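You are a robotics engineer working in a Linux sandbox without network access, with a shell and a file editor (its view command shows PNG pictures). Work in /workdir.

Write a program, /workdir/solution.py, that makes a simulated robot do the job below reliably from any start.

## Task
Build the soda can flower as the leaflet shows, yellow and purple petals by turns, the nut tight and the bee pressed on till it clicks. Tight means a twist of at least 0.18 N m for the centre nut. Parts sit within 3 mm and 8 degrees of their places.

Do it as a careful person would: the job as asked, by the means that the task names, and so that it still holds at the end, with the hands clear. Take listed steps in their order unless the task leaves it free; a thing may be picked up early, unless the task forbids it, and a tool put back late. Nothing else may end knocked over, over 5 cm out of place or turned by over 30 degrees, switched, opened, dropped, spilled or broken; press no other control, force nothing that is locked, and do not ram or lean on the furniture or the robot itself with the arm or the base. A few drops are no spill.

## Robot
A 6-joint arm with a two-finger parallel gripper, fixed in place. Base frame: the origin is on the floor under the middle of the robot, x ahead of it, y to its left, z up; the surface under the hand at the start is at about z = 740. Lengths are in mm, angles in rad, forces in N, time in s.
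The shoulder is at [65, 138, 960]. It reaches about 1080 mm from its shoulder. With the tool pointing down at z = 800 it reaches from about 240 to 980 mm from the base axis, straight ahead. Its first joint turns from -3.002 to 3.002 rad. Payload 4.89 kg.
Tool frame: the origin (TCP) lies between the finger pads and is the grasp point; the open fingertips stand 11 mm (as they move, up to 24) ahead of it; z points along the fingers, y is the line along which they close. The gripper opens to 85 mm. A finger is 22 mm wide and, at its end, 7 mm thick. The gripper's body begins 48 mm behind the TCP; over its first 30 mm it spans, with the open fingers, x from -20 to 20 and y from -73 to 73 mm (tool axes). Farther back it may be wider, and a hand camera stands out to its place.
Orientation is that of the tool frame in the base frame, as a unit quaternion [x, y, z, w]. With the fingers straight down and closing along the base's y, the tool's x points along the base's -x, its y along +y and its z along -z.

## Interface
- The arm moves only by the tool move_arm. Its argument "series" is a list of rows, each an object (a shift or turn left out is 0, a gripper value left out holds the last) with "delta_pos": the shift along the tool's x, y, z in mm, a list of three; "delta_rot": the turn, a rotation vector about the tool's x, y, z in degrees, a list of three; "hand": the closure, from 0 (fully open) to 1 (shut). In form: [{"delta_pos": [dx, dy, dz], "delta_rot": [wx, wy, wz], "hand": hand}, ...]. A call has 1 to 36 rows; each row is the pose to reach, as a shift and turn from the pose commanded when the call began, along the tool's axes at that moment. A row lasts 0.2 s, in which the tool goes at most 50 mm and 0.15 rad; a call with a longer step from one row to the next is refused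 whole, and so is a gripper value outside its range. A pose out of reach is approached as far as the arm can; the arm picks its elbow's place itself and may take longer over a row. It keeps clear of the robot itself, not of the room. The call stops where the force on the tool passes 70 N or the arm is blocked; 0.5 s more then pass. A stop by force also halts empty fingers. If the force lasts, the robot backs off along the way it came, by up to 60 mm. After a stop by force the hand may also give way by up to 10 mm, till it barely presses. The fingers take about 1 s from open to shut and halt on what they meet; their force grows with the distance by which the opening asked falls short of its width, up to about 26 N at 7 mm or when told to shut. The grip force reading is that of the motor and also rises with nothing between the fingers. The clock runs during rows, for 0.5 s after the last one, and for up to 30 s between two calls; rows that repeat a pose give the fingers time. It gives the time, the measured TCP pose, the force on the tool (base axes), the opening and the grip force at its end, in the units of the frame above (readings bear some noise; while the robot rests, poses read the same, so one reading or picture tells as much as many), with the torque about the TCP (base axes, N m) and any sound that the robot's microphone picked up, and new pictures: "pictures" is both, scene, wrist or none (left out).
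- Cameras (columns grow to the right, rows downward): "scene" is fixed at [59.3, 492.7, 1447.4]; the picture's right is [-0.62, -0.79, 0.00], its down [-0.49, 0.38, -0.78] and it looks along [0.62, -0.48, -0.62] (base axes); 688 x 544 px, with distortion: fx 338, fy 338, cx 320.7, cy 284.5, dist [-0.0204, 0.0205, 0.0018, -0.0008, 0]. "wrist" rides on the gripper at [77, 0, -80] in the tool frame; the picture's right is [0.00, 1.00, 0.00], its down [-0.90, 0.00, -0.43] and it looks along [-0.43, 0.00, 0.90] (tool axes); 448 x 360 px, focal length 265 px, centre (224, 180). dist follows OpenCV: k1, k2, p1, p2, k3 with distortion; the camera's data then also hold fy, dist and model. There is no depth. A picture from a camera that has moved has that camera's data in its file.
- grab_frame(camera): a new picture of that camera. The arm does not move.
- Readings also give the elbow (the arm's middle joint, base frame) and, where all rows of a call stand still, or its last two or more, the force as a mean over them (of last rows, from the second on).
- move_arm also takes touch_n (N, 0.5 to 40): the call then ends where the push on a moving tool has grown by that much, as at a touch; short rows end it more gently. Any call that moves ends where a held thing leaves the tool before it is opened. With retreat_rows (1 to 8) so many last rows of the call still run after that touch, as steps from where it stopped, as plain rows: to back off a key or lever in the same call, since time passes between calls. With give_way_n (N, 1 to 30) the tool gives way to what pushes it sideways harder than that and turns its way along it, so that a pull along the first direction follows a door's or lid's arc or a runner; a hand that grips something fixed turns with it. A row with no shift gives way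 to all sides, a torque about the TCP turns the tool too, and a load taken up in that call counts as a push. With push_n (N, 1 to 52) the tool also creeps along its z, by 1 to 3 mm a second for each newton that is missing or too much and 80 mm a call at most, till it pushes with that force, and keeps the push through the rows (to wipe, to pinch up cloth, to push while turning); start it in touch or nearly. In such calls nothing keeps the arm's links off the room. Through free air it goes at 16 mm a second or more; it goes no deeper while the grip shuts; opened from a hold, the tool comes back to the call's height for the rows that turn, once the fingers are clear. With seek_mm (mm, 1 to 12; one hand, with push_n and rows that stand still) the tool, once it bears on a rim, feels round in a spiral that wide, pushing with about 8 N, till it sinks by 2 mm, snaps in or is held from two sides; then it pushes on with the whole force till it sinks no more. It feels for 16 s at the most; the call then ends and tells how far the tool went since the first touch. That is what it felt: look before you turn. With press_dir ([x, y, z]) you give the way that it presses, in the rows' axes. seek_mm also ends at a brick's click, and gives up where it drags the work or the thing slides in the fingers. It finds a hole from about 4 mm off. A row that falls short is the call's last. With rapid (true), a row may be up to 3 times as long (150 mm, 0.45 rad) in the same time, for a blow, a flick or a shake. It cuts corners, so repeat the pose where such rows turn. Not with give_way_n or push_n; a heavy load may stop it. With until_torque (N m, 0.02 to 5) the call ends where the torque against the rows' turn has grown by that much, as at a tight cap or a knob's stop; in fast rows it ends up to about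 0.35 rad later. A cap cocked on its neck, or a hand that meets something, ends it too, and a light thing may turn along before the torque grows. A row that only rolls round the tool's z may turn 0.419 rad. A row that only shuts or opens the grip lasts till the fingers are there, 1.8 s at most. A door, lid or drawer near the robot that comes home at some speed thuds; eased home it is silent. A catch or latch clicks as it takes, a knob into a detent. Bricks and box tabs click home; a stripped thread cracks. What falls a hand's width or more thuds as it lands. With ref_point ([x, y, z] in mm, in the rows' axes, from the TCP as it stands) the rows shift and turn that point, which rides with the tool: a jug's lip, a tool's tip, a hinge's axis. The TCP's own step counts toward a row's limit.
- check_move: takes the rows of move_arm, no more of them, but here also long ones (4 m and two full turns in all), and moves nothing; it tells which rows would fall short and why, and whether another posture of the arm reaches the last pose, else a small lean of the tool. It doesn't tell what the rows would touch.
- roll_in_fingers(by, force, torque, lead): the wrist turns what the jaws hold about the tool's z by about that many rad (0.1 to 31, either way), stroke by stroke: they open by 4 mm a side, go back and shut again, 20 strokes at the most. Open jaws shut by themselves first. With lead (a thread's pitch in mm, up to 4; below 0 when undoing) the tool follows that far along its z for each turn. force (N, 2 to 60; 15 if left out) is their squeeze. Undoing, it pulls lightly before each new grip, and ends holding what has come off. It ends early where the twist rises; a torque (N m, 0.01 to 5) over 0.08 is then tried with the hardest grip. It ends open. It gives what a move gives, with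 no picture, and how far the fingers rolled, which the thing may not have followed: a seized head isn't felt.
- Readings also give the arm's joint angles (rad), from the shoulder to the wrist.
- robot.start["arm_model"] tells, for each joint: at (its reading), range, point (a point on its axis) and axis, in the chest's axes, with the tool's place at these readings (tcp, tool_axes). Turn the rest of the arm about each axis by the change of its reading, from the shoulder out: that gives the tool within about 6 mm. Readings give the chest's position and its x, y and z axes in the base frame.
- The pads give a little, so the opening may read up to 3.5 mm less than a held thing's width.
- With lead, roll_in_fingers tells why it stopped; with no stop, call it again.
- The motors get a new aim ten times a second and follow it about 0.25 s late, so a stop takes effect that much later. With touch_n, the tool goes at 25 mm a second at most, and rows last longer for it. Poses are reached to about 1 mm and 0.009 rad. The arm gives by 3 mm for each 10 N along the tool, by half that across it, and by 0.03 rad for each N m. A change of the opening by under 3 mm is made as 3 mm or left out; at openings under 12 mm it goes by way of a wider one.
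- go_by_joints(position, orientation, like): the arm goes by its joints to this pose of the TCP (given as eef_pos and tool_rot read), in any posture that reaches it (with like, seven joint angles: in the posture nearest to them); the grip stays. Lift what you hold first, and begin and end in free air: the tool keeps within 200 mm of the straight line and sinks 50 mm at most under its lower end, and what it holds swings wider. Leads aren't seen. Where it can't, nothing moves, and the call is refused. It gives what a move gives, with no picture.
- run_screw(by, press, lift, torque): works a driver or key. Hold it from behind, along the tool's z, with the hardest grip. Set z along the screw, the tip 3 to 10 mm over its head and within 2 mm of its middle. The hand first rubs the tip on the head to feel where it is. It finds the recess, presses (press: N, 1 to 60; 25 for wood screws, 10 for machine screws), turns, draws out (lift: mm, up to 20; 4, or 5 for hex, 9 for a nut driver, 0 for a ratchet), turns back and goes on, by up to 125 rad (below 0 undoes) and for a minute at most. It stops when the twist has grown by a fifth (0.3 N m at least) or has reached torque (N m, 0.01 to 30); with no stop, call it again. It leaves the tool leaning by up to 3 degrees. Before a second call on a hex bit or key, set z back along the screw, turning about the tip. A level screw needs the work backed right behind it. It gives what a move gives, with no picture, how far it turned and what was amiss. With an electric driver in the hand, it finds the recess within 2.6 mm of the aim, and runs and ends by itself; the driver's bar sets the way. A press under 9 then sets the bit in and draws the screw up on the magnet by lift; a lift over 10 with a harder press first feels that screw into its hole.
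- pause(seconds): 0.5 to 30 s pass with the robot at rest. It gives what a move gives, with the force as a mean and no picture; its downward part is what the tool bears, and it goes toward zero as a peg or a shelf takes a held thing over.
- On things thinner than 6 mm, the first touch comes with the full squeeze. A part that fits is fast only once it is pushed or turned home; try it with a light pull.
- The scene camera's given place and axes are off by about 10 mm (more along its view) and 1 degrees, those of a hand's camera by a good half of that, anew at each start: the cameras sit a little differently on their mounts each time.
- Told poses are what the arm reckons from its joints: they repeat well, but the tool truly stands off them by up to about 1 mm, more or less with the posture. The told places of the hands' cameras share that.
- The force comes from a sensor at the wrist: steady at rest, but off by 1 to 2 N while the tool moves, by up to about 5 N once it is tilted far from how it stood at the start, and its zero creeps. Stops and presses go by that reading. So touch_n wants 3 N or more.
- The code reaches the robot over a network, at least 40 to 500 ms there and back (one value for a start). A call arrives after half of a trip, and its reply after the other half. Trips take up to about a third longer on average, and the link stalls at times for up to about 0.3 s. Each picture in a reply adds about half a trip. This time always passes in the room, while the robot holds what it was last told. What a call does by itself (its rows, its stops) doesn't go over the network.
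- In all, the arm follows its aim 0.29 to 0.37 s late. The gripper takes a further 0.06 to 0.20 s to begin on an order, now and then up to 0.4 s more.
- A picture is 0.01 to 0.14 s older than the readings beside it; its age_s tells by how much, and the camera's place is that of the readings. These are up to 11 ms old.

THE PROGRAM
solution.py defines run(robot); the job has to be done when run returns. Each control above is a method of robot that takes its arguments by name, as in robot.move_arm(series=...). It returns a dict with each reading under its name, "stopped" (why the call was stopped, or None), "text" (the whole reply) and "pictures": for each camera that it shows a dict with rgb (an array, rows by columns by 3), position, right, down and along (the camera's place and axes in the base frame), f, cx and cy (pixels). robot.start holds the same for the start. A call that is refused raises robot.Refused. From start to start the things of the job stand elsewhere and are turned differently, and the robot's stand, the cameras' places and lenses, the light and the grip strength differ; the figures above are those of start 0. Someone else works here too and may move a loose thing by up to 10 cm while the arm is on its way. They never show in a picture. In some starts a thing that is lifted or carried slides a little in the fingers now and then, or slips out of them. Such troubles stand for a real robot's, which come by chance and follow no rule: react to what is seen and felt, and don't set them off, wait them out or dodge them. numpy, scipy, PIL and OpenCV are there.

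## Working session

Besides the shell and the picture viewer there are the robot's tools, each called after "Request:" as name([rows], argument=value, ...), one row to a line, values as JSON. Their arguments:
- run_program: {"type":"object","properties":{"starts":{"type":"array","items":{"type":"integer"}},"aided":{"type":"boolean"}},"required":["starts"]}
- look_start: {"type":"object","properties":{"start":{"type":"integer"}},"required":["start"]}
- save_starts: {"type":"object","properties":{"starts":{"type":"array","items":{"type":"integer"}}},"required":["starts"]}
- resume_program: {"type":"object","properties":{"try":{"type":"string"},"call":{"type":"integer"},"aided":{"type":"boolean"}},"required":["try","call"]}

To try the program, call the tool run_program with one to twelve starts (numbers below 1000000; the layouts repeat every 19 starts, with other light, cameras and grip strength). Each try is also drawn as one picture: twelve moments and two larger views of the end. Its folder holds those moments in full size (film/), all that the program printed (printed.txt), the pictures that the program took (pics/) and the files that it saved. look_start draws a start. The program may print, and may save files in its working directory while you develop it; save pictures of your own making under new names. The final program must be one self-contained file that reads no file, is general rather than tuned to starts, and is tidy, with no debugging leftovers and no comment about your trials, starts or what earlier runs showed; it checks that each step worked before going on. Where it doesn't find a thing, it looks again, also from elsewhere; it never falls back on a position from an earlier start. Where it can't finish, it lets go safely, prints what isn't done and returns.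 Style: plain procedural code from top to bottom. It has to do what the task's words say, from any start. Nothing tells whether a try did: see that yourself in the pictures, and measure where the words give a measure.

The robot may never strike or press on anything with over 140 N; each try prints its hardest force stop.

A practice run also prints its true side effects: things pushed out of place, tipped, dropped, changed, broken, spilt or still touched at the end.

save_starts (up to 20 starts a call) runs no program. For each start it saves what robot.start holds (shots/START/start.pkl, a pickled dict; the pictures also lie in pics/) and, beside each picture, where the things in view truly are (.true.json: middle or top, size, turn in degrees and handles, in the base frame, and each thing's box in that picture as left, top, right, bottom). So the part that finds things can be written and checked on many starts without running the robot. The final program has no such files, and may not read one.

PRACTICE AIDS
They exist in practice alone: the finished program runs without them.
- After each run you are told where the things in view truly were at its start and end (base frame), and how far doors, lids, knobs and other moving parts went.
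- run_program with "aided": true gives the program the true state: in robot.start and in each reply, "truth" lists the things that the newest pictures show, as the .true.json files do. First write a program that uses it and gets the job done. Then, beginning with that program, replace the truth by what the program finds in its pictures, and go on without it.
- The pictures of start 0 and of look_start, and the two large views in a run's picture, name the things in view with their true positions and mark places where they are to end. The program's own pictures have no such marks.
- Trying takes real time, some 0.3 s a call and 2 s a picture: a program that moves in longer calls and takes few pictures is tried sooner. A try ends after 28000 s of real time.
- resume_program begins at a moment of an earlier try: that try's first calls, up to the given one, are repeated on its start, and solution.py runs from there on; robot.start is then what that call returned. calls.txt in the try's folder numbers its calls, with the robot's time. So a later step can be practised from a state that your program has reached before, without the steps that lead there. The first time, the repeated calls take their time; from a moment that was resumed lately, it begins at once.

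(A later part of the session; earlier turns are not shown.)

```bash
cd /workdir && cat src/40_parts.py; cat src/x_dev.py src/x_exp9.py src/x_exp6.py
```

```text
# ---------------------------------------------------------------- shapes of the parts
# A ring part's origin is the middle of its underside. A petal's origin is the foot of its
# knob, with z up the knob and x towards the blade.

TABLE_Z, STEM_TOP, HUB_THICK, SLOT_RADIUS, DOME_HOLE = 740.0, 934.0, 14.0, 44.0, 13.0
KNOB_RADIUS, KNOB_HEIGHT = 6.27, 16.45
TAB = np.array([4.77, 2.4, -11.7])
TAB_END = TAB * UP
SLOT = np.array([5.3, 2.75])
STEM_OVER_HUB = 40.8
TAB_AIM = np.array([0.35, 0.0, 1.3])

# Blades as stations along x, with the half width and the height of the edge there.
PETAL_BLADE = ([7, 14, 22, 30, 38, 46, 54, 60, 65, 68], [5.1, 7.7, 11.6, 14.5, 16.05, 15.7, 13.2, 9.5, 5.3, 2.2],
               [3.1, 5.85, 8.45, 11.05, 13.2, 14.9, 15.85, 16.3, 16.5, 16.5])
LEAF_BLADE = ([14, 22, 30, 38, 46, 54, 60, 65], [6.5, 9.9, 12.6, 14.0, 13.6, 10.7, 7.4, 3.3],
              [4.4, 6.7, 8.8, 10.8, 12.8, 13.3, 13.6, 13.4])
SEPAL_BLADE = [13, 18, 23, 28, 33], [5.3, 6.6, 7.2, 6.9, 5.1], [3.8, 4.7, 5.7, 6.5, 6.8]


def ring(radius, z, count=12, first=0.0):
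    return radius * spoke(first + np.arange(count) * 360 / count) + z * UP


def arms(radii, z, count):
    return np.vstack([ring(radius, z, count) for radius in radii])


def arc(radius, z, angles):
    return radius * spoke(angles) + z * UP, spoke(angles + 90)


def circle(radius, z, count=28):
    return arc(radius, z, np.arange(count) * 360 / count)


def flanks(radius, heights, eye):
    """The two sides of an upright cylinder as the eye sees them."""
    aside = np.degrees(np.arccos(min(1.0, radius / np.hypot(eye[0], eye[1]))))
    points = np.array([radius * spoke(heading(eye) + s * aside) + z * UP for s in (-1, 1) for z in heights])
    return points, np.tile(UP, (len(points), 1))


def joined(*curves):
    return np.vstack([c[0] for c in curves]), np.vstack([c[1] for c in curves])


def blade(xs, across, margin=0.0, form=PETAL_BLADE):
    """Points on a blade; across runs from -1 to 1."""
    stations, halves, heights = form
    return np.array([[x, a * (np.interp(x, stations, halves) + margin), np.interp(x, stations, heights)]
                     for x in xs for a in across])


def knob_outline(eye):
    far_top = arc(KNOB_RADIUS, KNOB_HEIGHT, heading(-eye) + np.linspace(-70, 70, 11))
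    near_foot = arc(KNOB_RADIUS, 0.0, heading(eye) + np.linspace(-60, 60, 7))
    return joined(far_top, near_foot, flanks(KNOB_RADIUS, np.linspace(3, 15, 7), eye))


def tab_outline(eye):
    """The edges that bound the tab as the eye sees it, as far as the knob leaves them in sight."""
    points, tangents = [], []
    for axis, along in enumerate(np.eye(3)[[1, 0]]):
        for side in (-1, 1):
            face, facing = side * TAB * np.eye(3)[axis], side * eye[axis] > TAB[axis]
            if facing != (eye[2] < TAB[2]):
                points += [face + TAB_END + s * along * TAB for s in np.linspace(-0.55, 0.55, 7)]
                tangents += [along] * 7
            for end in (-1, 1):
                if facing and end * eye @ along < TAB @ along:
                    points += [face + end * along * TAB + z * UP for z in np.linspace(-10.5, -5, 6)]
                    tangents += [UP] * 6
    points, tangents = np.reshape(points, (-1, 3)), np.reshape(tangents, (-1, 3))
    passing = points - (eye - points) * points[:, 2:] / np.maximum(eye[2] - points[:, 2:], 1e-6)
    seen = np.hypot(passing[:, 0], passing[:, 1]) > KNOB_RADIUS + 0.8
    return points[seen], tangents[seen]


def blade_edges(xs, form=PETAL_BLADE):
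    behind, points, ahead = (blade(xs + step, (-1, 1), 0.0, form) for step in (-2, 0, 2))
    return points, unit(ahead - behind)


def collar_outline(form, count, height):
    """The top of a collar and the edges of the blades round it."""
    points, tangents = blade_edges(np.arange(form[0][0], form[0][-1], 4.0), form)
    blades = [(points @ attitude(yaw).T, tangents @ attitude(yaw).T) for yaw in np.arange(count) * 360 / count]
    return joined(*blades, circle(9, height), circle(4.4, height - 1, 16))


def petal_outline(eye):
    return joined(blade_edges(np.linspace(10, 64, 19)), knob_outline(eye))


def held_petal_outline(eye):
    """What shows of a petal between the fingers: the tab, the knob's rims and the blade."""
    far_top = arc(KNOB_RADIUS, KNOB_HEIGHT, heading(-eye) + np.linspace(-60, 60, 9))
    near_foot = arc(KNOB_RADIUS, 0.0, heading(eye) + np.linspace(-50, 50, 7))
    return joined(tab_outline(eye), far_top, near_foot, blade_edges(np.linspace(28, 66, 11)))


def slot_outline(index):
    out, along = spoke(36 * index), spoke(36 * index + 90)
    points = [(SLOT_RADIUS + r) * out + s * SLOT[1] * along for r in (-3, -1, 1, 3) for s in (-1, 1)]
    points += [(SLOT_RADIUS + r * SLOT[0]) * out + s * along for r in (-1, 1) for s in (-0.8, 0.8)]
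    return np.array(points) + (HUB_THICK - 0.9) * UP, np.array([out] * 8 + [along] * 4)


def hub_outline(eye, free=range(10)):
    points, tangents = circle(54.65, HUB_THICK, 20)
    return joined((points - 4 * tangents, tangents), (points + 4 * tangents, tangents), *map(slot_outline, free))


def slot_window(index, eye):
    """The edges of the patch in which the eye sees through a slot."""
    middle, axes = SLOT_RADIUS * spoke(36 * index), attitude(36 * index)
    eye = (eye - middle) @ axes
    sides = [(x, s * SLOT[1], 0) for x in np.arange(-4.5, 4.6, 0.5) for s in (-1, 1)]
    ends = [(s * SLOT[0], y, 0) for y in (-1.5, -0.5, 0.5, 1.5) for s in (-1, 1)]
    along = np.array([(1.0, 0, 0)] * len(sides) + [(0, 1.0, 0)] * len(ends))
    edges = []
    for z, other in ((HUB_THICK - 1, 0), (0, HUB_THICK - 1)):
        rim = np.array(sides + ends) + z * UP
        passing = rim + (eye - rim) * (other - z) / (eye[2] - z)
        seen = (abs(passing[:, :2]) < SLOT - 0.8 * along[:, :2]).all(1)
        edges.append((rim[seen] @ axes.T + middle, along[seen] @ axes.T))
    return joined(*edges)


def raised_hub_outline(eye, free):
    """The hub against what lies below it: its rim and the windows of its free slots."""
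    points, tangents = circle(54.65, HUB_THICK, 20)
    return joined(*[(points + s * tangents, tangents) for s in (-6.5, -4, 4, 6.5)], *[slot_window(index, eye) for index in free])


def wing_points(grow, count):
    a = np.radians(np.arange(count) * 360 / count)
    return np.vstack([np.column_stack([-1.0 + grow * 7.0 * np.cos(a), side * (12.2 + grow * 10.8 * np.sin(a)),
                                       27.4 + 0 * a]) for side in (-1, 1)])


def bee_outline(eye):
    points = wing_points(1.0, 20)
    tangents = np.vstack([np.roll(wing, 1, 0) - np.roll(wing, -1, 0) for wing in np.split(points, 2)])
    return points, unit(tangents)


def tube_outline(eye):
    """A spacer seen from any side: its flanks, the end that faces the eye and the rim of the other end."""
    near, far = (16.0, 0.0) if eye[2] > 8 else (0.0, 16.0)
    return joined(flanks(8.5, np.linspace(2, 14, 6), eye), circle(4.4, near, 12), arc(8.5, near, heading(-eye) + np.linspace(-70, 70, 9)),
                  arc(8.5, far, heading(eye) + np.linspace(-70, 70, 9)))


def stand_outline(eye):
    return joined(circle(66.0, 54.0, 48), circle(57.0, 53.0, 32))


def stem_outline(eye):
    top = STEM_TOP - TABLE_Z
    return joined(flanks(4.0, top - np.arange(2, 11, 2), eye), arc(4.0, top - 0.8, heading(-eye) + np.linspace(-80, 80, 13)))


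KNOB_MARKS = np.vstack([ring(3.5, z, 4) for z in (4, 9, 14)])
ANY_BUT = {name: " ".join(other for other in PALETTE if other != name) for name in PALETTE}


def slot_match(hub, views):
    """How well the views show a slot's mouth or a knob at each of the hub's ten places."""
    mouth = np.array([(x, y, -0.5) for x in (-3, 0, 3) for y in (-1.5, 1.5)])
    seats = SLOT_RADIUS * spoke(36 * np.arange(10)) + HUB_THICK * UP
    poses = hub[0] + seats @ hub[1].T, np.array([hub[1] @ attitude(36 * index) for index in range(10)])
    return np.maximum(colour_match([(mouth, ANY_BUT["wood"] + " dark")], *poses, views),
                      colour_match([(KNOB_MARKS, "brown black")], *poses, views)).mean()


def petal_marks(colour):
    return [(KNOB_MARKS, "brown black"),
            (blade((14, 20, 27, 34, 41, 48, 54), (-0.7, -0.25, 0.25, 0.7)), colour + " white"),
            (blade((16, 24, 32, 40, 48, 56, 63), (-1, 1), 3.5), ANY_BUT[colour].replace("white", ""))]


def shape(**facts):
    """What is known of a kind of part.

    marks: groups of points with the colours that they show. outline: its edges, for an eye.
    sure: the least score that counts as a match.
    seeds: colours, height and area of the patch that gives it away; middle: that patch's middle.
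    rests: pitch, roll and height of the middle as it may lie; play: how far it may be off that.
    period: the turn after which it looks the same. bulk: spheres (x, y, z, radius) that cover it.
    width, opening, tips: how it is gripped. downs: penalty, pitch and roll for setting it down.
    """
    usual = dict(sure=0.55, middle=0 * UP, rests=[(0, 0, 0)], play=0.0, downs=[(0, 0, 0)], hull=np.zeros((1, 3)))
    return SimpleNamespace(**{**usual, **facts})


SHAPES = {
    "spacer": shape(
        marks=[(ring(7, 16), "wood yellow"), (ring(1.2, 15, 4), "dark"), (ring(19, 8), "table")],
        outline=lambda eye: joined(circle(8.5, 16), circle(4.4, 15, 16)), seeds=[("wood yellow", 9, 120, 700)],
        period=0, width=16.5, opening=34, tips=5, bulk=[(0, 0, 8, 11)]),
    "leaves": shape(
        marks=[(np.array([(s * x, y, 7) for s in (-1, 1) for x in (30, 40, 50) for y in (-6, 0, 6)]), "green white"),
               (ring(1.2, 11, 4), "dark"),
               (np.array([(x, s * y, 7) for s in (-1, 1) for x, y in ((-45, 21), (-18, 16), (0, 19), (18, 16), (45, 21))]), "table")],
        outline=lambda eye: collar_outline(LEAF_BLADE, 2, 12), seeds=[("green white", 8, 1500, 4200)],
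        period=180, width=17.9, opening=34, tips=4, bulk=[(x, 0, 6, 14) for x in range(-56, 57, 16)]),
    "calyx": shape(
        marks=[(arms((17, 23, 29), 9, 5), "green white"), (ring(1.2, 15, 4), "dark"),
               (np.vstack([ring(30, 9, 5, 36), ring(48, 9, 10)]), "table")],
        outline=lambda eye: collar_outline(SEPAL_BLADE, 5, 16), seeds=[("green white", 9, 1500, 4800)],
        period=72, width=17.7, opening=30, tips=9, bulk=[(*point, 13) for point in arms((10, 28), 6, 5)]),
    "hub": shape(
        marks=[(np.vstack([ring(28, 14), ring(46, 14, 10, 18)]), "wood yellow white"),
               (arms((42, 44, 46), 13.5, 10), "dark"), (ring(66, 7, 16), ANY_BUT["wood"])],
        outline=hub_outline, seeds=[("wood white", 12, 7500, 13000)],
        period=36, width=26, opening=42, tips=16, bulk=[(*point, 7) for point in arms((24, 37, 48), 7, 20)] + [(0, 0, 13, 14)]),
    "dome": shape(
        marks=[(arms((9, 17), 14, 8), "white grey"), (ring(1.2, 13.6, 4), "dark"), (ring(35, 8, 16), "table")],
        outline=lambda eye: joined(circle(4.4, 13.6), circle(21.5, 16)), seeds=[("white grey", 12, 1100, 3200)],
        period=0, width=52, opening=68, tips=3, bulk=[(*point, 13) for point in ring(15, 8, 6)]),
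    "nut": shape(
        marks=[(ring(10, 14), "brown"), (ring(1.2, 13.5, 4), "dark"), (ring(23, 8, 16), "table")],
        outline=lambda eye: joined(circle(13.7, 14, 36), circle(4.2, 14, 16)), seeds=[("brown black", 9, 450, 1300)],
        period=0, width=27.5, opening=44, tips=6.5, bulk=[(0, 0, 7, 15)]),
    "bee": shape(
        marks=[(wing_points(0.55, 8), "white grey"), (ring(1.8, 21, 5) + [11.6, 0, 0], "dark"),
               (ring(1.8, 21, 5) + [-9.5, 0, 0], "yellow wood"), (ring(34, 20, 16), "table")],
        outline=bee_outline, seeds=[("white yellow", 26, 120, 1300)],
        period=360, width=47.6, opening=66, tips=12, bulk=[(0, y, 22, 12) for y in (-13, 0, 13)] + [(0, 0, 8, 10)]),
    "stand": shape(
        marks=[(ring(62, 54, 24), "clay brown"), (arms((25, 45), 52, 8), "grey")],
        outline=stand_outline, seeds=[("clay", 50, 11000, 20000)], period=0,
        bulk=[(*point, 14) for z in (14, 40) for point in arms((25, 52), z, 20)] + [(0, 0, z, 5) for z in range(60, 191, 10)]),
}
PETAL = dict(period=360, width=12.7, bulk=[(0, 0, 9, 8), (0, 0, -6, 6)] + [(*point, 6) for point in blade(range(16, 68, 10), (-0.6, 0.6))],
             hull=np.vstack([blade(PETAL_BLADE[0], (-1, 1)), ring(KNOB_RADIUS, 0), ring(KNOB_RADIUS, KNOB_HEIGHT),
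                             [TAB * (x, y, 1) for x in (-1, 1) for y in (-1, 1)]]))
for colour in ("yellow", "purple"):
    SHAPES[colour] = shape(
        **PETAL, marks=petal_marks(colour), outline=petal_outline, seeds=[(colour, 22, 250, 2200)], middle=np.array([38, 0, 12]),
        rests=[(3, 0, 31), (4, 0, 22), (22, 0, 10), (42, 0, -2)], play=1.0, opening=18.5, tips=8.5, downs=[(0, 22, 0)])

# Tumbled parts are gripped from a side that is to come up. turns: that side, and how far along it
# the fingers begin. leans: how the tool may lean to it. tips: height of the fingers' lowest corner.
SHAPES["petal on its side"] = shape(
    **PETAL, outline=lambda eye: joined(petal_outline(eye), tab_outline(eye)),
    marks=[(KNOB_MARKS, "brown black"), (np.array([(x, 0, z) for x in (-2.5, 2.5) for z in (-9, -6, -3)]), "wood"),
           (np.array([(-13, 0, -10), (-13, 0, -4), (-13, 0, 13), (-13, 0, 19), (13, 0, 19), (0, 0, 26)]), "table"),
           (np.array([(x, 0, z) for x in (-9, 9) for z in (-10, -6)] + [(0, 0, -17)]), ANY_BUT["wood"]),
           (blade((22, 32, 42, 52), (-0.6, 0, 0.6)), "yellow purple white dark")],
    seeds=[("wood", 8, 40, 330), ("brown", 8, 80, 400)], middle=2 * UP, rests=[(-13.6, roll, 6.3) for roll in (-90, 90)], play=0.3,
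    sure=0.35, opening=19, turns=[(UP, 9.5)], leans=(5, 2, 8), tips=-5.2,
    downs=[(3 * abs(roll), 20 - abs(roll) / 2, roll) for roll in (-13, -9, -5, 5, 9, 13)] + [(200, -13.6, roll) for roll in (-90, 90)])
SHAPES["overturned petal"] = shape(
    **{**PETAL, "width": 9.6}, outline=lambda eye: joined(blade_edges(np.linspace(14, 64, 18)), tab_outline(eye)),
    marks=[(blade((16, 24, 32, 40, 48, 56), (-0.6, 0, 0.6)), "white grey wood"), (ring(1.5, -9, 4), "wood white"),
           (ring(5.5, 9, 8), "brown black wood"), (blade((20, 30, 40, 50, 60, 72), (-1, 1), 4.5), "table")],
    seeds=[("white grey", 5, 700, 2200)], middle=np.array([38, 0, 12]), rests=[(0, 180, 4.5)], play=0.3,
    opening=17, turns=[(spoke(90), -5), (spoke(-90), -5)], leans=(20, 12, 28), tips=-2,
    downs=[(abs(roll) - 90, -13.6, roll) for roll in (-115, -105, -95, 95, 105, 115)])
SHAPES["spacer on its side"] = shape(
    marks=[(np.vstack([ring(5, z, 4, 45) for z in (2.5, 13.5)]), "wood yellow"), (ring(0.8, 0, 3), "dark wood"),
           (np.array([(x, 0, z) for x in (-15, 15) for z in (-5, 8, 21)] + [(0, 0, -9), (0, 0, 25)]), "table")],
    outline=tube_outline, seeds=[("wood yellow", 9, 120, 700)], middle=8 * UP, rests=[(0, 90, 8.5)], period=180,
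    sure=0.62, width=16.5, opening=30, turns=[(UP, 0.5), (-UP, -15.5)], leans=(30, 22, 38), tips=-6.7, bulk=[(0, 0, 8, 11)],
    downs=[(0, 0, 0), (0, 0, 180), (200, 0, 90)], hull=np.vstack([ring(8.5, 0), ring(8.5, 16)]))




# ---- development wrapper
import pickle as _pk, time as _tm, os as _os, copy as _cp, traceback as _tb
_L = SimpleNamespace(n=0, fit=0, f=None, truth={})
def _log(*a):
    if _L.f is None: _L.f = open('log.txt', 'w')
    print(*a, file=_L.f, flush=True)
def _r(v, d=1): return '(' + ' '.join(('%.' + str(d) + 'f') % x for x in np.ravel(v)) + ')'
def _ypr(R): return Rotation.from_matrix(R).as_euler('ZYX', degrees=True)
def _ps(pose): return _r(pose[0]) + _r(_ypr(pose[1]))
class _Robot:
    def __init__(s, r): s.r = r; s.start = r.start; s.Refused = r.Refused
    def __getattr__(s, name):
        def call(**k):
            rep = getattr(s.r, name)(**k); _L.n += 1
            heard = [l for l in rep['text'].split('\n') if l.startswith('heard')]
            st = (rep['stopped'] or '')[:110]
            if st.startswith('the force on the tool changed'): st = 'TOUCH'
            R = Rotation.from_quat(rep['tool_rot']).as_matrix() @ TOOL_DOWN
            _log('    #%d %.0fs' % (_L.n, rep['time_s']), name[:4], 'T' if 'touch_n' in k else '', _r(rep['eef_pos']), _r(_ypr(R), 0), 'F', _r(rep['wrist_force']), 'g', rep['finger_gap'], 'PIC' if rep.get('pictures') else '', st, *heard)
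            if rep.get('pictures'):
                q = dict(rep); q['pictures'] = {'wrist': dict(rep['pictures']['wrist'])}
                q['pictures']['wrist']['rgb'] = cv2.imencode('.png', q['pictures']['wrist']['rgb'])[1]
                q['mount'], q['tint'] = state.mount, state.tint
                _pk.dump(q, open('r%03d.pkl' % _L.n, 'wb'))
            _L.last = rep
            return rep
        return call
def _wrap(name, before=None, after=None):
    f = globals()[name]
    def g(*a, **k):
        if before: before(*a, **k)
        out = f(*a, **k)
        if after: after(out, *a, **k)
        return out
    globals()[name] = g
def _tv(out, reply): out.n = _L.n if reply is _L.last else -1; out.truth = reply.get('truth', [])
_wrap('take_view', after=_tv)
def _near(views, p):
    T = [t for v in views for t in getattr(v, 'truth', [])]
    if not T: return ''
    t = min(T, key=lambda t: np.linalg.norm(np.array(t['centre']) - p))
    return 'truth %s %s yaw %s tilt %s' % (t['name'][:8], _r(t['centre']), t.get('yaw'), t.get('tilt')) if np.linalg.norm(np.array(t['centre']) - p) < 60 else ''
def _fp(out, outline, guess, views, *a, **k):
    _L.last_fit = out; _L.best = max(getattr(_L, 'best', 0), out[0])
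    if getattr(_L, 'quiet', 0): return
    _pk.dump([(v.n, project(v, visible_outline(outline, out[1], v)[0])) for v in views], open('f%03d_%d.pkl' % (_L.n, _L.fit), 'wb')); _L.fit += 1
    _log('   fit%d' % (_L.fit - 1), 'share %.2f' % out[0], _ps(out[1]), 'moved', _r(out[1][0] - guess[0]), _r(Rotation.from_matrix(out[1][1] @ guess[1].T).as_rotvec(degrees=True)))
_wrap('fit_pose', after=_fp)
def _q(d):
    def f(*a, **k): _L.quiet = getattr(_L, 'quiet', 0) + d
    return f
for _n in ('find_parts', 'calibrate', 'track_hub', 'check_hold', 'tab_offset'): _wrap(_n, _q(1), _q(-1))
_wrap('calibrate', after=lambda out, *a: _log('  calib', len(out[0]), round(out[1], 2), _r(state.mount, 2)))
_wrap('take_stock', after=lambda out, *a: _log('  stock', *['%s%s%.2f' % (p.kind[:3], _r(p.pose[0], 0), p.score) for p in state.loose]))
_wrap('recheck', after=lambda out, part, views: _log('  recheck %.2f' % part.score, _near(views, middle_of(part.kind, part.pose))))
_wrap('check_hold', lambda part, v: setattr(_L, 'best', 0) or part.clearness == 0.3 and _log('  held before', _ps((part.gripped[0], TOOL_DOWN @ part.gripped[1]))), lambda out, part, v: _log('  held after ', _ps((part.held[0], TOOL_DOWN @ part.held[1])), '%.2f %.2f' % (_L.best, part.clearness)))
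_wrap('measure_part', after=lambda out, kind, pose, views: kind in TUMBLED and not getattr(_L, 'quiet', 0) and _log('  measure', kind, '%.2f' % out[0], _ps(out[1])))
_wrap('look_closer', after=lambda out, v: _log('  closer', *['%s%s%.2f' % (p.kind, _ps(p.pose), p.score) for p in state.loose if p.kind in TUMBLED], 'missing', list(filter(is_missing, SHAPES))))
_wrap('resting_place', after=lambda out, part: _log('  resting', out and _ps(out)))
_wrap('count_petals', after=lambda out, v: _log('  slots', ''.join(state.built[i][0][0] if i in state.built else '.' for i in range(10))))
_wrap('stem_top', after=lambda out, v: _log('  stem', _r(out - state.stand)))
_wrap('track_flower', after=lambda out, views: _log('  track', out, _ps(hub_pose()) if 'hub' in state.built else _r(state.stand), _near(views, level(state.stand, 890 if 'hub' in state.built else 837))))
_wrap('tab_offset', after=lambda out, *a: _log('  tab', _r(out, 2), '%.2f' % _L.last_fit[0], _ps(_L.last_fit[1])))
_wrap('touch_stem', after=lambda out, *a: _log('  touched %.2f' % out, 'predicted %.2f' % (STEM_TOP - (state.aim[1] @ (state.load.held[0] + state.load.held[1] @ TAB_END))[2])))
def _ck():
    _pk.dump({k: v for k, v in vars(state).items() if k not in ('robot', 'reply')}, open('ck%03d.pkl' % _L.n, 'wb'))
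_wrap('do_step', lambda name, kind: (_log('STEP', name, kind, '#%d' % _L.n), _ck()))
_wrap('pick_up', lambda part, *a: _log(' pick', part.kind, _ps(part.pose)))
for _n in ('look_closer', 'put_down', 'recover', 'find_flower', 'thread', 'set_petal', 'let_go'): _wrap(_n, lambda *a, _n=_n: _log(' ' + _n))
_print = print
def print(*a, **k):
    _print(*a, **k)
    if 'file' not in k: _log('PRINT', *a)
_run = run
def run(robot):
    try: _run(_Robot(robot))
    except Exception: _log(_tb.format_exc()); _print(_tb.format_exc()[-600:])
    _print('calls', _L.n, 'time', _L.last['time_s'])

_L.rec, _L.loads = [], []
def _brief(r):
    P = [t for t in r.get('truth', []) if 'petal' in t['name'] and t['centre'][2] > 780 and not (r['finger_gap'] < 15 and apart(t['centre'], r['eef_pos']) < 36 and t['tilt'] < 3)]
    return "".join("X" if not 889 < t["centre"][2] < 903 else '%d' % min(9, t['tilt']) for t in P)
def _pic():
    run_poses([state.aim], look=True); return _L.n
_wrap('show_load', after=lambda out, pose: _L.loads.append(out.n))
_seat = seat_petal
def seat_petal(part, index, touched, error):
    rec = dict(index=index, kind=part.kind, touched=touched, held=part.held, gripped=part.gripped, clear=part.clearness, hub=hub_pose(), built=dict(state.built),
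               stand=state.stand, loads=_L.loads[:], A=_L.n, T=[], R=[], rest=part.pose)
    _L.loads.clear(); b = [_brief(state.reply)]
    axes = slot_pose(index, hub_pose())[1]
    sink(TAB_AIM[2] + error[2] + 3.5, 9); rec['B'] = _pic(); b.append(_brief(state.reply)); p0 = state.aim; res = []
    for key, axis, offsets in (('T', 1, (1.2, 2.2, 0, -1.2, 0.3)), ('R', 0, (0.9, 1.5, -0.8, -1.4))):
        for o in offsets:
            run_poses(poses_between(state.aim, shifted(p0, o * axes[:, axis]), 0.35) + [shifted(p0, o * axes[:, axis])], look=True); rec[key].append(_L.n)
            res.append(tab_offset(take_view(state.reply), index, touched)[axis])
        b.append(_brief(state.reply))
    move(p0, step=0.5); move(shifted(p0, 12 * UP), step=2)
    _L.rec.append(rec); _pk.dump(_L.rec, open('rec.pkl', 'wb'))
    aim = TAB_AIM.copy()
    TAB_AIM[:2] = np.clip([(max(res[5:]) + min(res[5:])) / 2, (max(res[:5]) + min(res[:5])) / 2], -0.9, 0.9)
    p, R = holding_at(shifted(slot_pose(index, hub_pose()), axes @ TAB_AIM))
    error = hover((level(p, touched - STEM_OVER_HUB + TAB_AIM[2]), R), lambda: tab_miss(index, touched), look=True)
    rec['A2'] = _L.n; b.append(_brief(state.reply)); c = TAB_AIM.copy(); TAB_AIM[:] = aim
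    _seat(part, index, touched, error); b.append(_brief(state.reply))
    _pk.dump(_L.rec, open('rec.pkl', 'wb'))
    _log('PROBE', index, part.kind, _r(c[:2], 2), _r(res, 2), *b)
_rec = recover
def recover():
    if sum(i in state.built for i in range(10)) > 0 and not (state.load and 'slid' in state.setbacks[-1][1]): state.load = None; raise Stuck('end of experiment')
    _rec()

def _petals(rep):
    return ' '.join('%s%d:%d/%d' % (t['name'][0], t['yaw'], t['centre'][2], t['tilt']) for t in rep.get('truth', []) if 'petal' in t['name'] and t['centre'][2] > 780)
def _poll(tag, rep):
    _log('   POLL', tag, rep.get('time_s'), _petals(rep), *[l for l in rep['text'].split('\n') if l.startswith('heard')], [(t['centre'], t['yaw'], t['tilt']) for t in rep.get('truth', []) if 'hub' in t['name']])
def _b(gap, clear):
    _L.pet = state.load.kind in PETALS and state.aim[0][2] > 880
    if _L.pet:
        index = list(state.built)[-1]; seat = slot_pose(index, hub_pose())
        rel = compose(inverse(seat), compose(tool_pose(), state.load.held))
        _log('VARIANT', 0, 's%d' % index, _r(rel[0] + rel[1] @ TAB_END, 2), '+' if state.load.held[1][0, 1] > 0 else '-')
        run_poses([state.aim], look=True); _poll('in', state.reply)
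_wrap('let_go', _b, lambda out, *a: 'hub' in state.built and _poll('up', state.reply))
_wrap('find_flower', None, lambda out: 'hub' in state.built and _poll('wait', state.reply))
```

```bash
cd /workdir; for d in runs/061_start*; do echo $d; grep -h PROBE $d/log.txt | awk '{$5="";$6="";$7="";$8="";$9="";$10="";$11="";$12="";$13="";print}' | cut -c1-150; done; cat dev.py
```

```text
runs/061_start0
PROBE 0 yellow (0.04          -0.29) 1
PROBE 4 yellow (-0.49          -0.86) 1 1 1 2 1 11
PROBE 8 yellow (0.28          -0.24) 11 11 11 21 11 211
PROBE 2 yellow (0.74          -0.18) 211 122 233 555 675 5565
PROBE 6 yellow (-0.12          -0.49) 5565 5565 5565 5565 5565 15565
PROBE 7 purple (-0.13          -0.54) 15565 15565 15565 15565 15565 X2452
runs/061_start12
PROBE 2 yellow (-0.08          -0.43) 1
PROBE 8 yellow (0.09          -0.33) 1 1 1 1 1 11
PROBE 6 yellow (0.08          -0.35) 11 11 11 12 11 211
PROBE 0 yellow (0.04          -0.36) 211 111 112 211 111 1111
PROBE 4 yellow (0.14          -0.25) 1111 1111 1111 2121 1111 11111
PROBE 9 purple (0.22          -0.11) 11111 11111 11111 21112 11111 11111
PROBE 5 purple (0.20          -0.18) 11111 11111 11111 12122 11111 11111
PROBE 1 purple (0.30          -0.12) 11111 11111 11111 11221 11111 111111
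PROBE 7 purple (0.10          -0.29) 111111 111111 111111 221122 111111 1111121
PROBE 3 purple (-0.20          -0.35) 1111111 1111111 1111111 1112121 1111111 1111111
runs/061_start13
PROBE 0 yellow (0.20          -0.16) 1
PROBE 4 yellow (-0.22          -0.63) 1 1 1 2 1 11
PROBE 8 yellow (0.17          -0.18) 11 11 12 21 11 111
PROBE 6 yellow (-0.00          -0.43) 111 111 112 112 111 1111
PROBE 2 yellow (0.07          -0.25) 1111 1111 1121 2211 1111 11111
PROBE 7 purple (0.17          -0.17) 11111 11111 12212 12112 11111 11111
PROBE 3 purple (0.04          -0.37) 11111 11111 11111 21212 11111 111111
PROBE 9 purple (0.08          -0.43) 111111 111111 111112 221212 111111 1111111
PROBE 1 purple (0.09          -0.35) 1111111 1111111 1111111 2122111 1111111 1111111
PROBE 5 purple (0.31          -0.23) 1111111 1111111 1111111 1221221 1111111 11111111
runs/061_start24
runs/061_start29
PROBE 2 yellow (0.12          -0.13) 1
PROBE 8 yellow (-0.05          -0.38) 1 1 1 2 1 21
PROBE 4 yellow (-0.32          -0.59) 21 11 11 21 11 111
PROBE 6 yellow (0.01          -0.37) 111 111 111 112 111 1111
PROBE 0 yellow (0.26          -0.13) 1111 1111 1111 2211 1111 11111
runs/061_start44
PROBE 0 yellow (0.26          -0.06) 1
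PROBE 6 yellow (0.24          -0.10) 1 1 1 2 1 11
PROBE 4 yellow (0.48          0.07) 11 13 23 55 55 555
PROBE 8 yellow (-0.02          -0.36) 555 555 555 555 555 1555
PROBE 2 yellow (0.00          -0.34) 1555 1555 1555 2556 1555 11555
PROBE 9 purple (0.49          0.17) 11555 11555 11555 11555 11555 11555
PROBE 5 purple (0.07          -0.38) 11555 11555 11555 11555 11555 11555
PROBE 3 purple (0.02          -0.47) 11555 11555 11555 12455 11555 115552
PROBE 1 purple (0.19          -0.31) 115551 115551 115551 125461 115551 1155521
PROBE 7 purple (0.31          -0.04) 1155521 1155511 1155511 2155522 1155511 1155511
runs/061_start53
PROBE 0 yellow (0.19          -0.13) 5
PROBE 4 yellow (-0.18          -0.66) 5 5 5 5 5 55
PROBE 8 yellow (0.37          0.04) 55 55 55 55 55 155
PROBE 6 yellow (-0.24          -0.64) 155 155 155 155 155 2155
PROBE 2 yellow (-0.23          -0.71) 1155 1155 1155 2255 1155 11155
PROBE 7 purple (0.46          0.15) 11155 11155 11155 21155 11155 111555
PROBE 1 purple (0.27          -0.04) 111555 111555 111555 122555 111555 111555
PROBE 5 purple (0.45          0.06) 111555 111555 112555 212465 111555 1115515
PROBE 9 purple (0.12          -0.32) 1115515 1115515 1115515 2215525 1115515 11155215
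runs/061_start8
PROBE 6 yellow (0.21          -0.22) 5
PROBE 0 yellow (0.28          -0.08) 5 5 5 5 5 55
PROBE 2 yellow (0.22          -0.10) 55 55 55 55 55 555
PROBE 4 yellow (-0.16          -0.53) 555 555 555 555 555 5555
PROBE 8 yellow (0.15          -0.30) 5555 5555 5555 5555 5555 51555
PROBE 9 purple (0.09          -0.24) 51555 51555 51555 51555 51555 51555
PROBE 3 purple (-0.01          -0.26) 51555 51555 51555 42545 52555 51555
PROBE 7 purple (0.17          -0.27) 51555 51555 51555 51555 51555 5
import glob,sys,time,pickle
for f in sorted(glob.glob('/workdir/src/[0-9]*.py')): exec(compile(open(f).read(),f,'exec'))
from tl import ld,sheet
PAL=np.uint8([(120,150,120),(255,255,255),(160,160,170),(230,180,120),(255,240,0),(0,200,0),(170,0,220),(110,50,20),(255,90,40),(0,0,0),(0,0,120)])
def pal(v):
    l=v.labels; im=PAL[np.log2(np.maximum(l&1023,1)).astype(int)].copy(); im[l&1024>0]//=2; im[l==HIDDEN]=(0,0,120); return im
def load(s,names=None):
    R=[ld(f'/workdir/data/{s}/s{k}.pkl') for k in range(15)]
    state.tint=table_tint([r['pictures']['wrist']['rgb'] for r in R[:10]]); state.mount=np.zeros(6)
    state.shoulder=np.array([60,0,960.])
    return [take_view(r) for r in R]
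def rgb(v): return v.smooth.clip(0,255).astype(np.uint8)
def crop(v,p,outl=(),half=60,s=3,img=None):
    c=project(v,np.array(p,float)); im=cv2.getRectSubPix(rgb(v) if img is None else img,(2*half,2*half),tuple(map(float,c)))
    im=cv2.resize(im,None,fx=s,fy=s,interpolation=cv2.INTER_CUBIC)
    for o,pose in outl:
        for u,w in (project(v,visible_outline(o,pose,v)[0])-c+half)*s-.5: cv2.circle(im,(int(round(u)),int(round(w))),1,(255,0,0),-1)
    return im
def rv(d,n):
    r=ld(f'/workdir/runs/{d.replace("/","_start")}/r{n:03d}.pkl'); r['pictures']['wrist']['rgb']=cv2.imdecode(r['pictures']['wrist']['rgb'],1)
    state.tint,state.mount=(r['tint'] if r['tint'] is not None else rv(d,20 if n<20 else n+3) and state.tint),r['mount']; v=take_view(r); v.n=n; v.truth=r.get('truth',[]); v.rgb=r['pictures']['wrist']['rgb']; return v
import re
def nums(s): return [np.array(list(map(float,g.split()))) for g in re.findall(r'\(([-\d. ]+)\)',s)]
def pose_of(p,e): return p,Rotation.from_euler('ZYX',e,degrees=True).as_matrix()
def holds(d):
    """(n, held before, hub fit) for first in-hand petal views of a run"""
    L=open(f'/workdir/runs/{d.replace("/","_start")}/log.txt').read().split('\n'); out=[]; kind=None; n=0; first=False
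    for i,l in enumerate(L):
        if l.startswith(' pick'): kind=l.split()[1]; first=True
        if l.startswith('    #'): n=int(l.split()[0][1:])
        if l.startswith('  held before') and first:
            first=False; p,e=nums(l); p,R=pose_of(p,e); out.append((kind,n,(p,TOOL_DOWN@R),pose_of(*nums(L[i+3])[:2])))
    return out
def resid(v,points,tangents,reach=3):
    pix,nrm,w=edges_near(v,points,tangents,reach); e=((pix-project(v,points))*nrm).sum(1)
    return np.where((w>0.3)&(labels_at(v,points)!=HIDDEN),e,np.nan),nrm
```

```bash
cd /workdir && grep -n "VARIANT" -A8 runs/061_start8/log.txt | tail -24 | cut -c1-220; echo; grep -n "VARIANT" -B12 -A8 runs/061_start0/log.txt | tail -22 | cut -c1-220
```

```text
900-    #512 1009s move  (699.6 -157.6 957.3) (-99 0 -1) F (-0.2 -1.4 -0.9) g 18.4 PIC 
901-   POLL up 1009.2 y170:894/5 y-47:895/1 y26:894/5 y98:894/5 y-118:894/5 [([657.0, -151.0, 892.0], -82.0, 0)]
902-PROBE 9 purple (0.09 -0.18) (0.16 -0.06 -0.28 -0.51 0.09 0.42 0.43 -0.14 -0.24) 51555 51555 51555 51555 51555 51555
903- find_flower
--
1002:VARIANT 0 s3 (0.08 -0.29 -10.90) +
1003-    #572 1122s move  (625.2 -118.7 925.9) (45 -0 -0) F (-0.6 -0.8 -0.4) g 12.8 PIC 
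1004-   POLL in 1121.9 y170:894/5 y-47:895/1 y26:894/5 y98:894/5 y-118:894/5 [([656.0, -150.0, 892.0], -82.0, 0)]
1005- let_go
1006-    #573 1123s move  (625.2 -118.7 925.9) (45 -0 -0) F (-0.8 -0.8 -0.3) g 18.4  
1007-    #574 1125s move  (625.3 -118.8 955.8) (45 -0 0) F (-0.5 -1.2 -1.2) g 18.4 PIC 
1008-   POLL up 1125.2 y170:894/5 y-47:895/1 y26:894/5 y98:894/5 y-118:894/5 [([656.0, -150.0, 892.0], -82.0, 0)]
1009-PROBE 3 purple (-0.01 0.48) (0.75 0.82 0.15 0.43 0.54 0.25 0.22 -0.26 -0.26) 51555 51555 51555 42545 52555 51555
1010- find_flower
--
1102:VARIANT 0 s7 (0.43 0.09 -11.10) -
1103-    #629 1228s move  (661.4 -193.6 926.1) (7 -0 -0) F (-0.5 -1.3 -1.2) g 12.8 PIC 
1104-   POLL in 1228.2 y169:894/5 y-48:895/1 y24:894/5 y97:894/5 y-120:894/5 [([656.0, -151.0, 892.0], -84.0, 0)]
1105- let_go
1106-    #630 1230s move  (661.5 -193.6 926.1) (7 0 -0) F (-0.6 -1.0 -1.2) g 18.4   heard: thud, thud
1107-    #631 1232s move  (661.3 -193.9 955.8) (7 0 -0) F (-0.6 -1.3 -1.6) g 18.4 PIC  heard: thud, thud
1108-   POLL up 1232.1 y29:894/5 heard: thud, thud [([656.0, -151.0, 892.0], -79.0, 0)]
1109-PROBE 7 purple (0.17 0.33) (0.70 0.50 -0.05 -0.01 0.50 0.60 0.62 -0.19 -0.27) 51555 51555 51555 51555 51555 5
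1110- find_flower

--
919-    #513 958s move  (660.5 -50.4 946.2) (22 1 0) F (1.8 0.0 -0.3) g 12.8  
920-    #514 959s move  (659.6 -49.8 945.2) (22 0 0) F (2.0 -0.2 -0.3) g 12.8  
921-    #515 961s move  (660.1 -50.0 938.6) (22 0 0) F (2.0 -0.1 0.1) g 12.8 PIC 
922-  tab (-0.48 0.62 0.80) 0.83 (643.3 -9.7 879.3)(40.3 -0.0 0.0)
923-    #516 964s move  (659.7 -50.6 939.3) (22 0 0) F (1.6 0.0 0.2) g 12.8 PIC 
924-  tab (0.04 0.01 1.50) 0.85 (643.3 -9.6 879.3)(40.4 -0.0 0.0)
925-    #517 965s move  (659.8 -50.5 936.9) (22 0 0) F (1.9 -0.4 0.3) g 12.8  
926-    #518 966s move  (659.8 -50.6 935.1) (22 0 0) F (1.9 -0.4 0.1) g 12.8  
927-    #519 967s move  (659.9 -50.5 933.2) (22 0 0) F (2.1 -0.1 0.3) g 12.8  
928-    #520 968s move  (659.8 -50.7 931.1) (22 0 0) F (2.0 0.0 -0.2) g 12.8  
929-    #521 970s move  (659.7 -50.5 929.0) (22 0 0) F (1.7 0.0 0.3) g 12.8  
930-    #522 971s move  (659.7 -50.4 927.0) (22 0 0) F (1.8 -0.3 0.5) g 12.8  
931:VARIANT 0 s7 (0.04 -0.15 -10.84) -
932-    #523 972s move  (659.7 -50.4 927.0) (22 0 0) F (1.6 -0.2 0.4) g 12.8 PIC 
933-   POLL in 971.7 y-104:895/1 y113:894/5 y-31:894/5 y-175:895/6 y41:894/5 [([643.0, -9.0, 892.0], -67.0, 0)]
934- let_go
935-    #524 974s move  (659.7 -50.4 927.0) (22 0 0) F (1.5 -0.1 0.4) g 18.4  
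936-    #525 975s move  (659.6 -50.4 956.9) (22 0 0) F (1.6 -0.3 -0.3) g 18.4 PIC 
937-   POLL up 975.3 y-104:924/47 y112:897/2 y-32:895/4 y-176:894/5 y39:895/2 [([643.0, -8.0, 892.0], -68.0, 0)]
938-PROBE 7 purple (-0.13 0.08) (0.19 0.15 -0.03 0.01 0.20 0.23 0.27 -0.53 -0.54) 15565 15565 15565 15565 15565 X2452
939- find_flower
```

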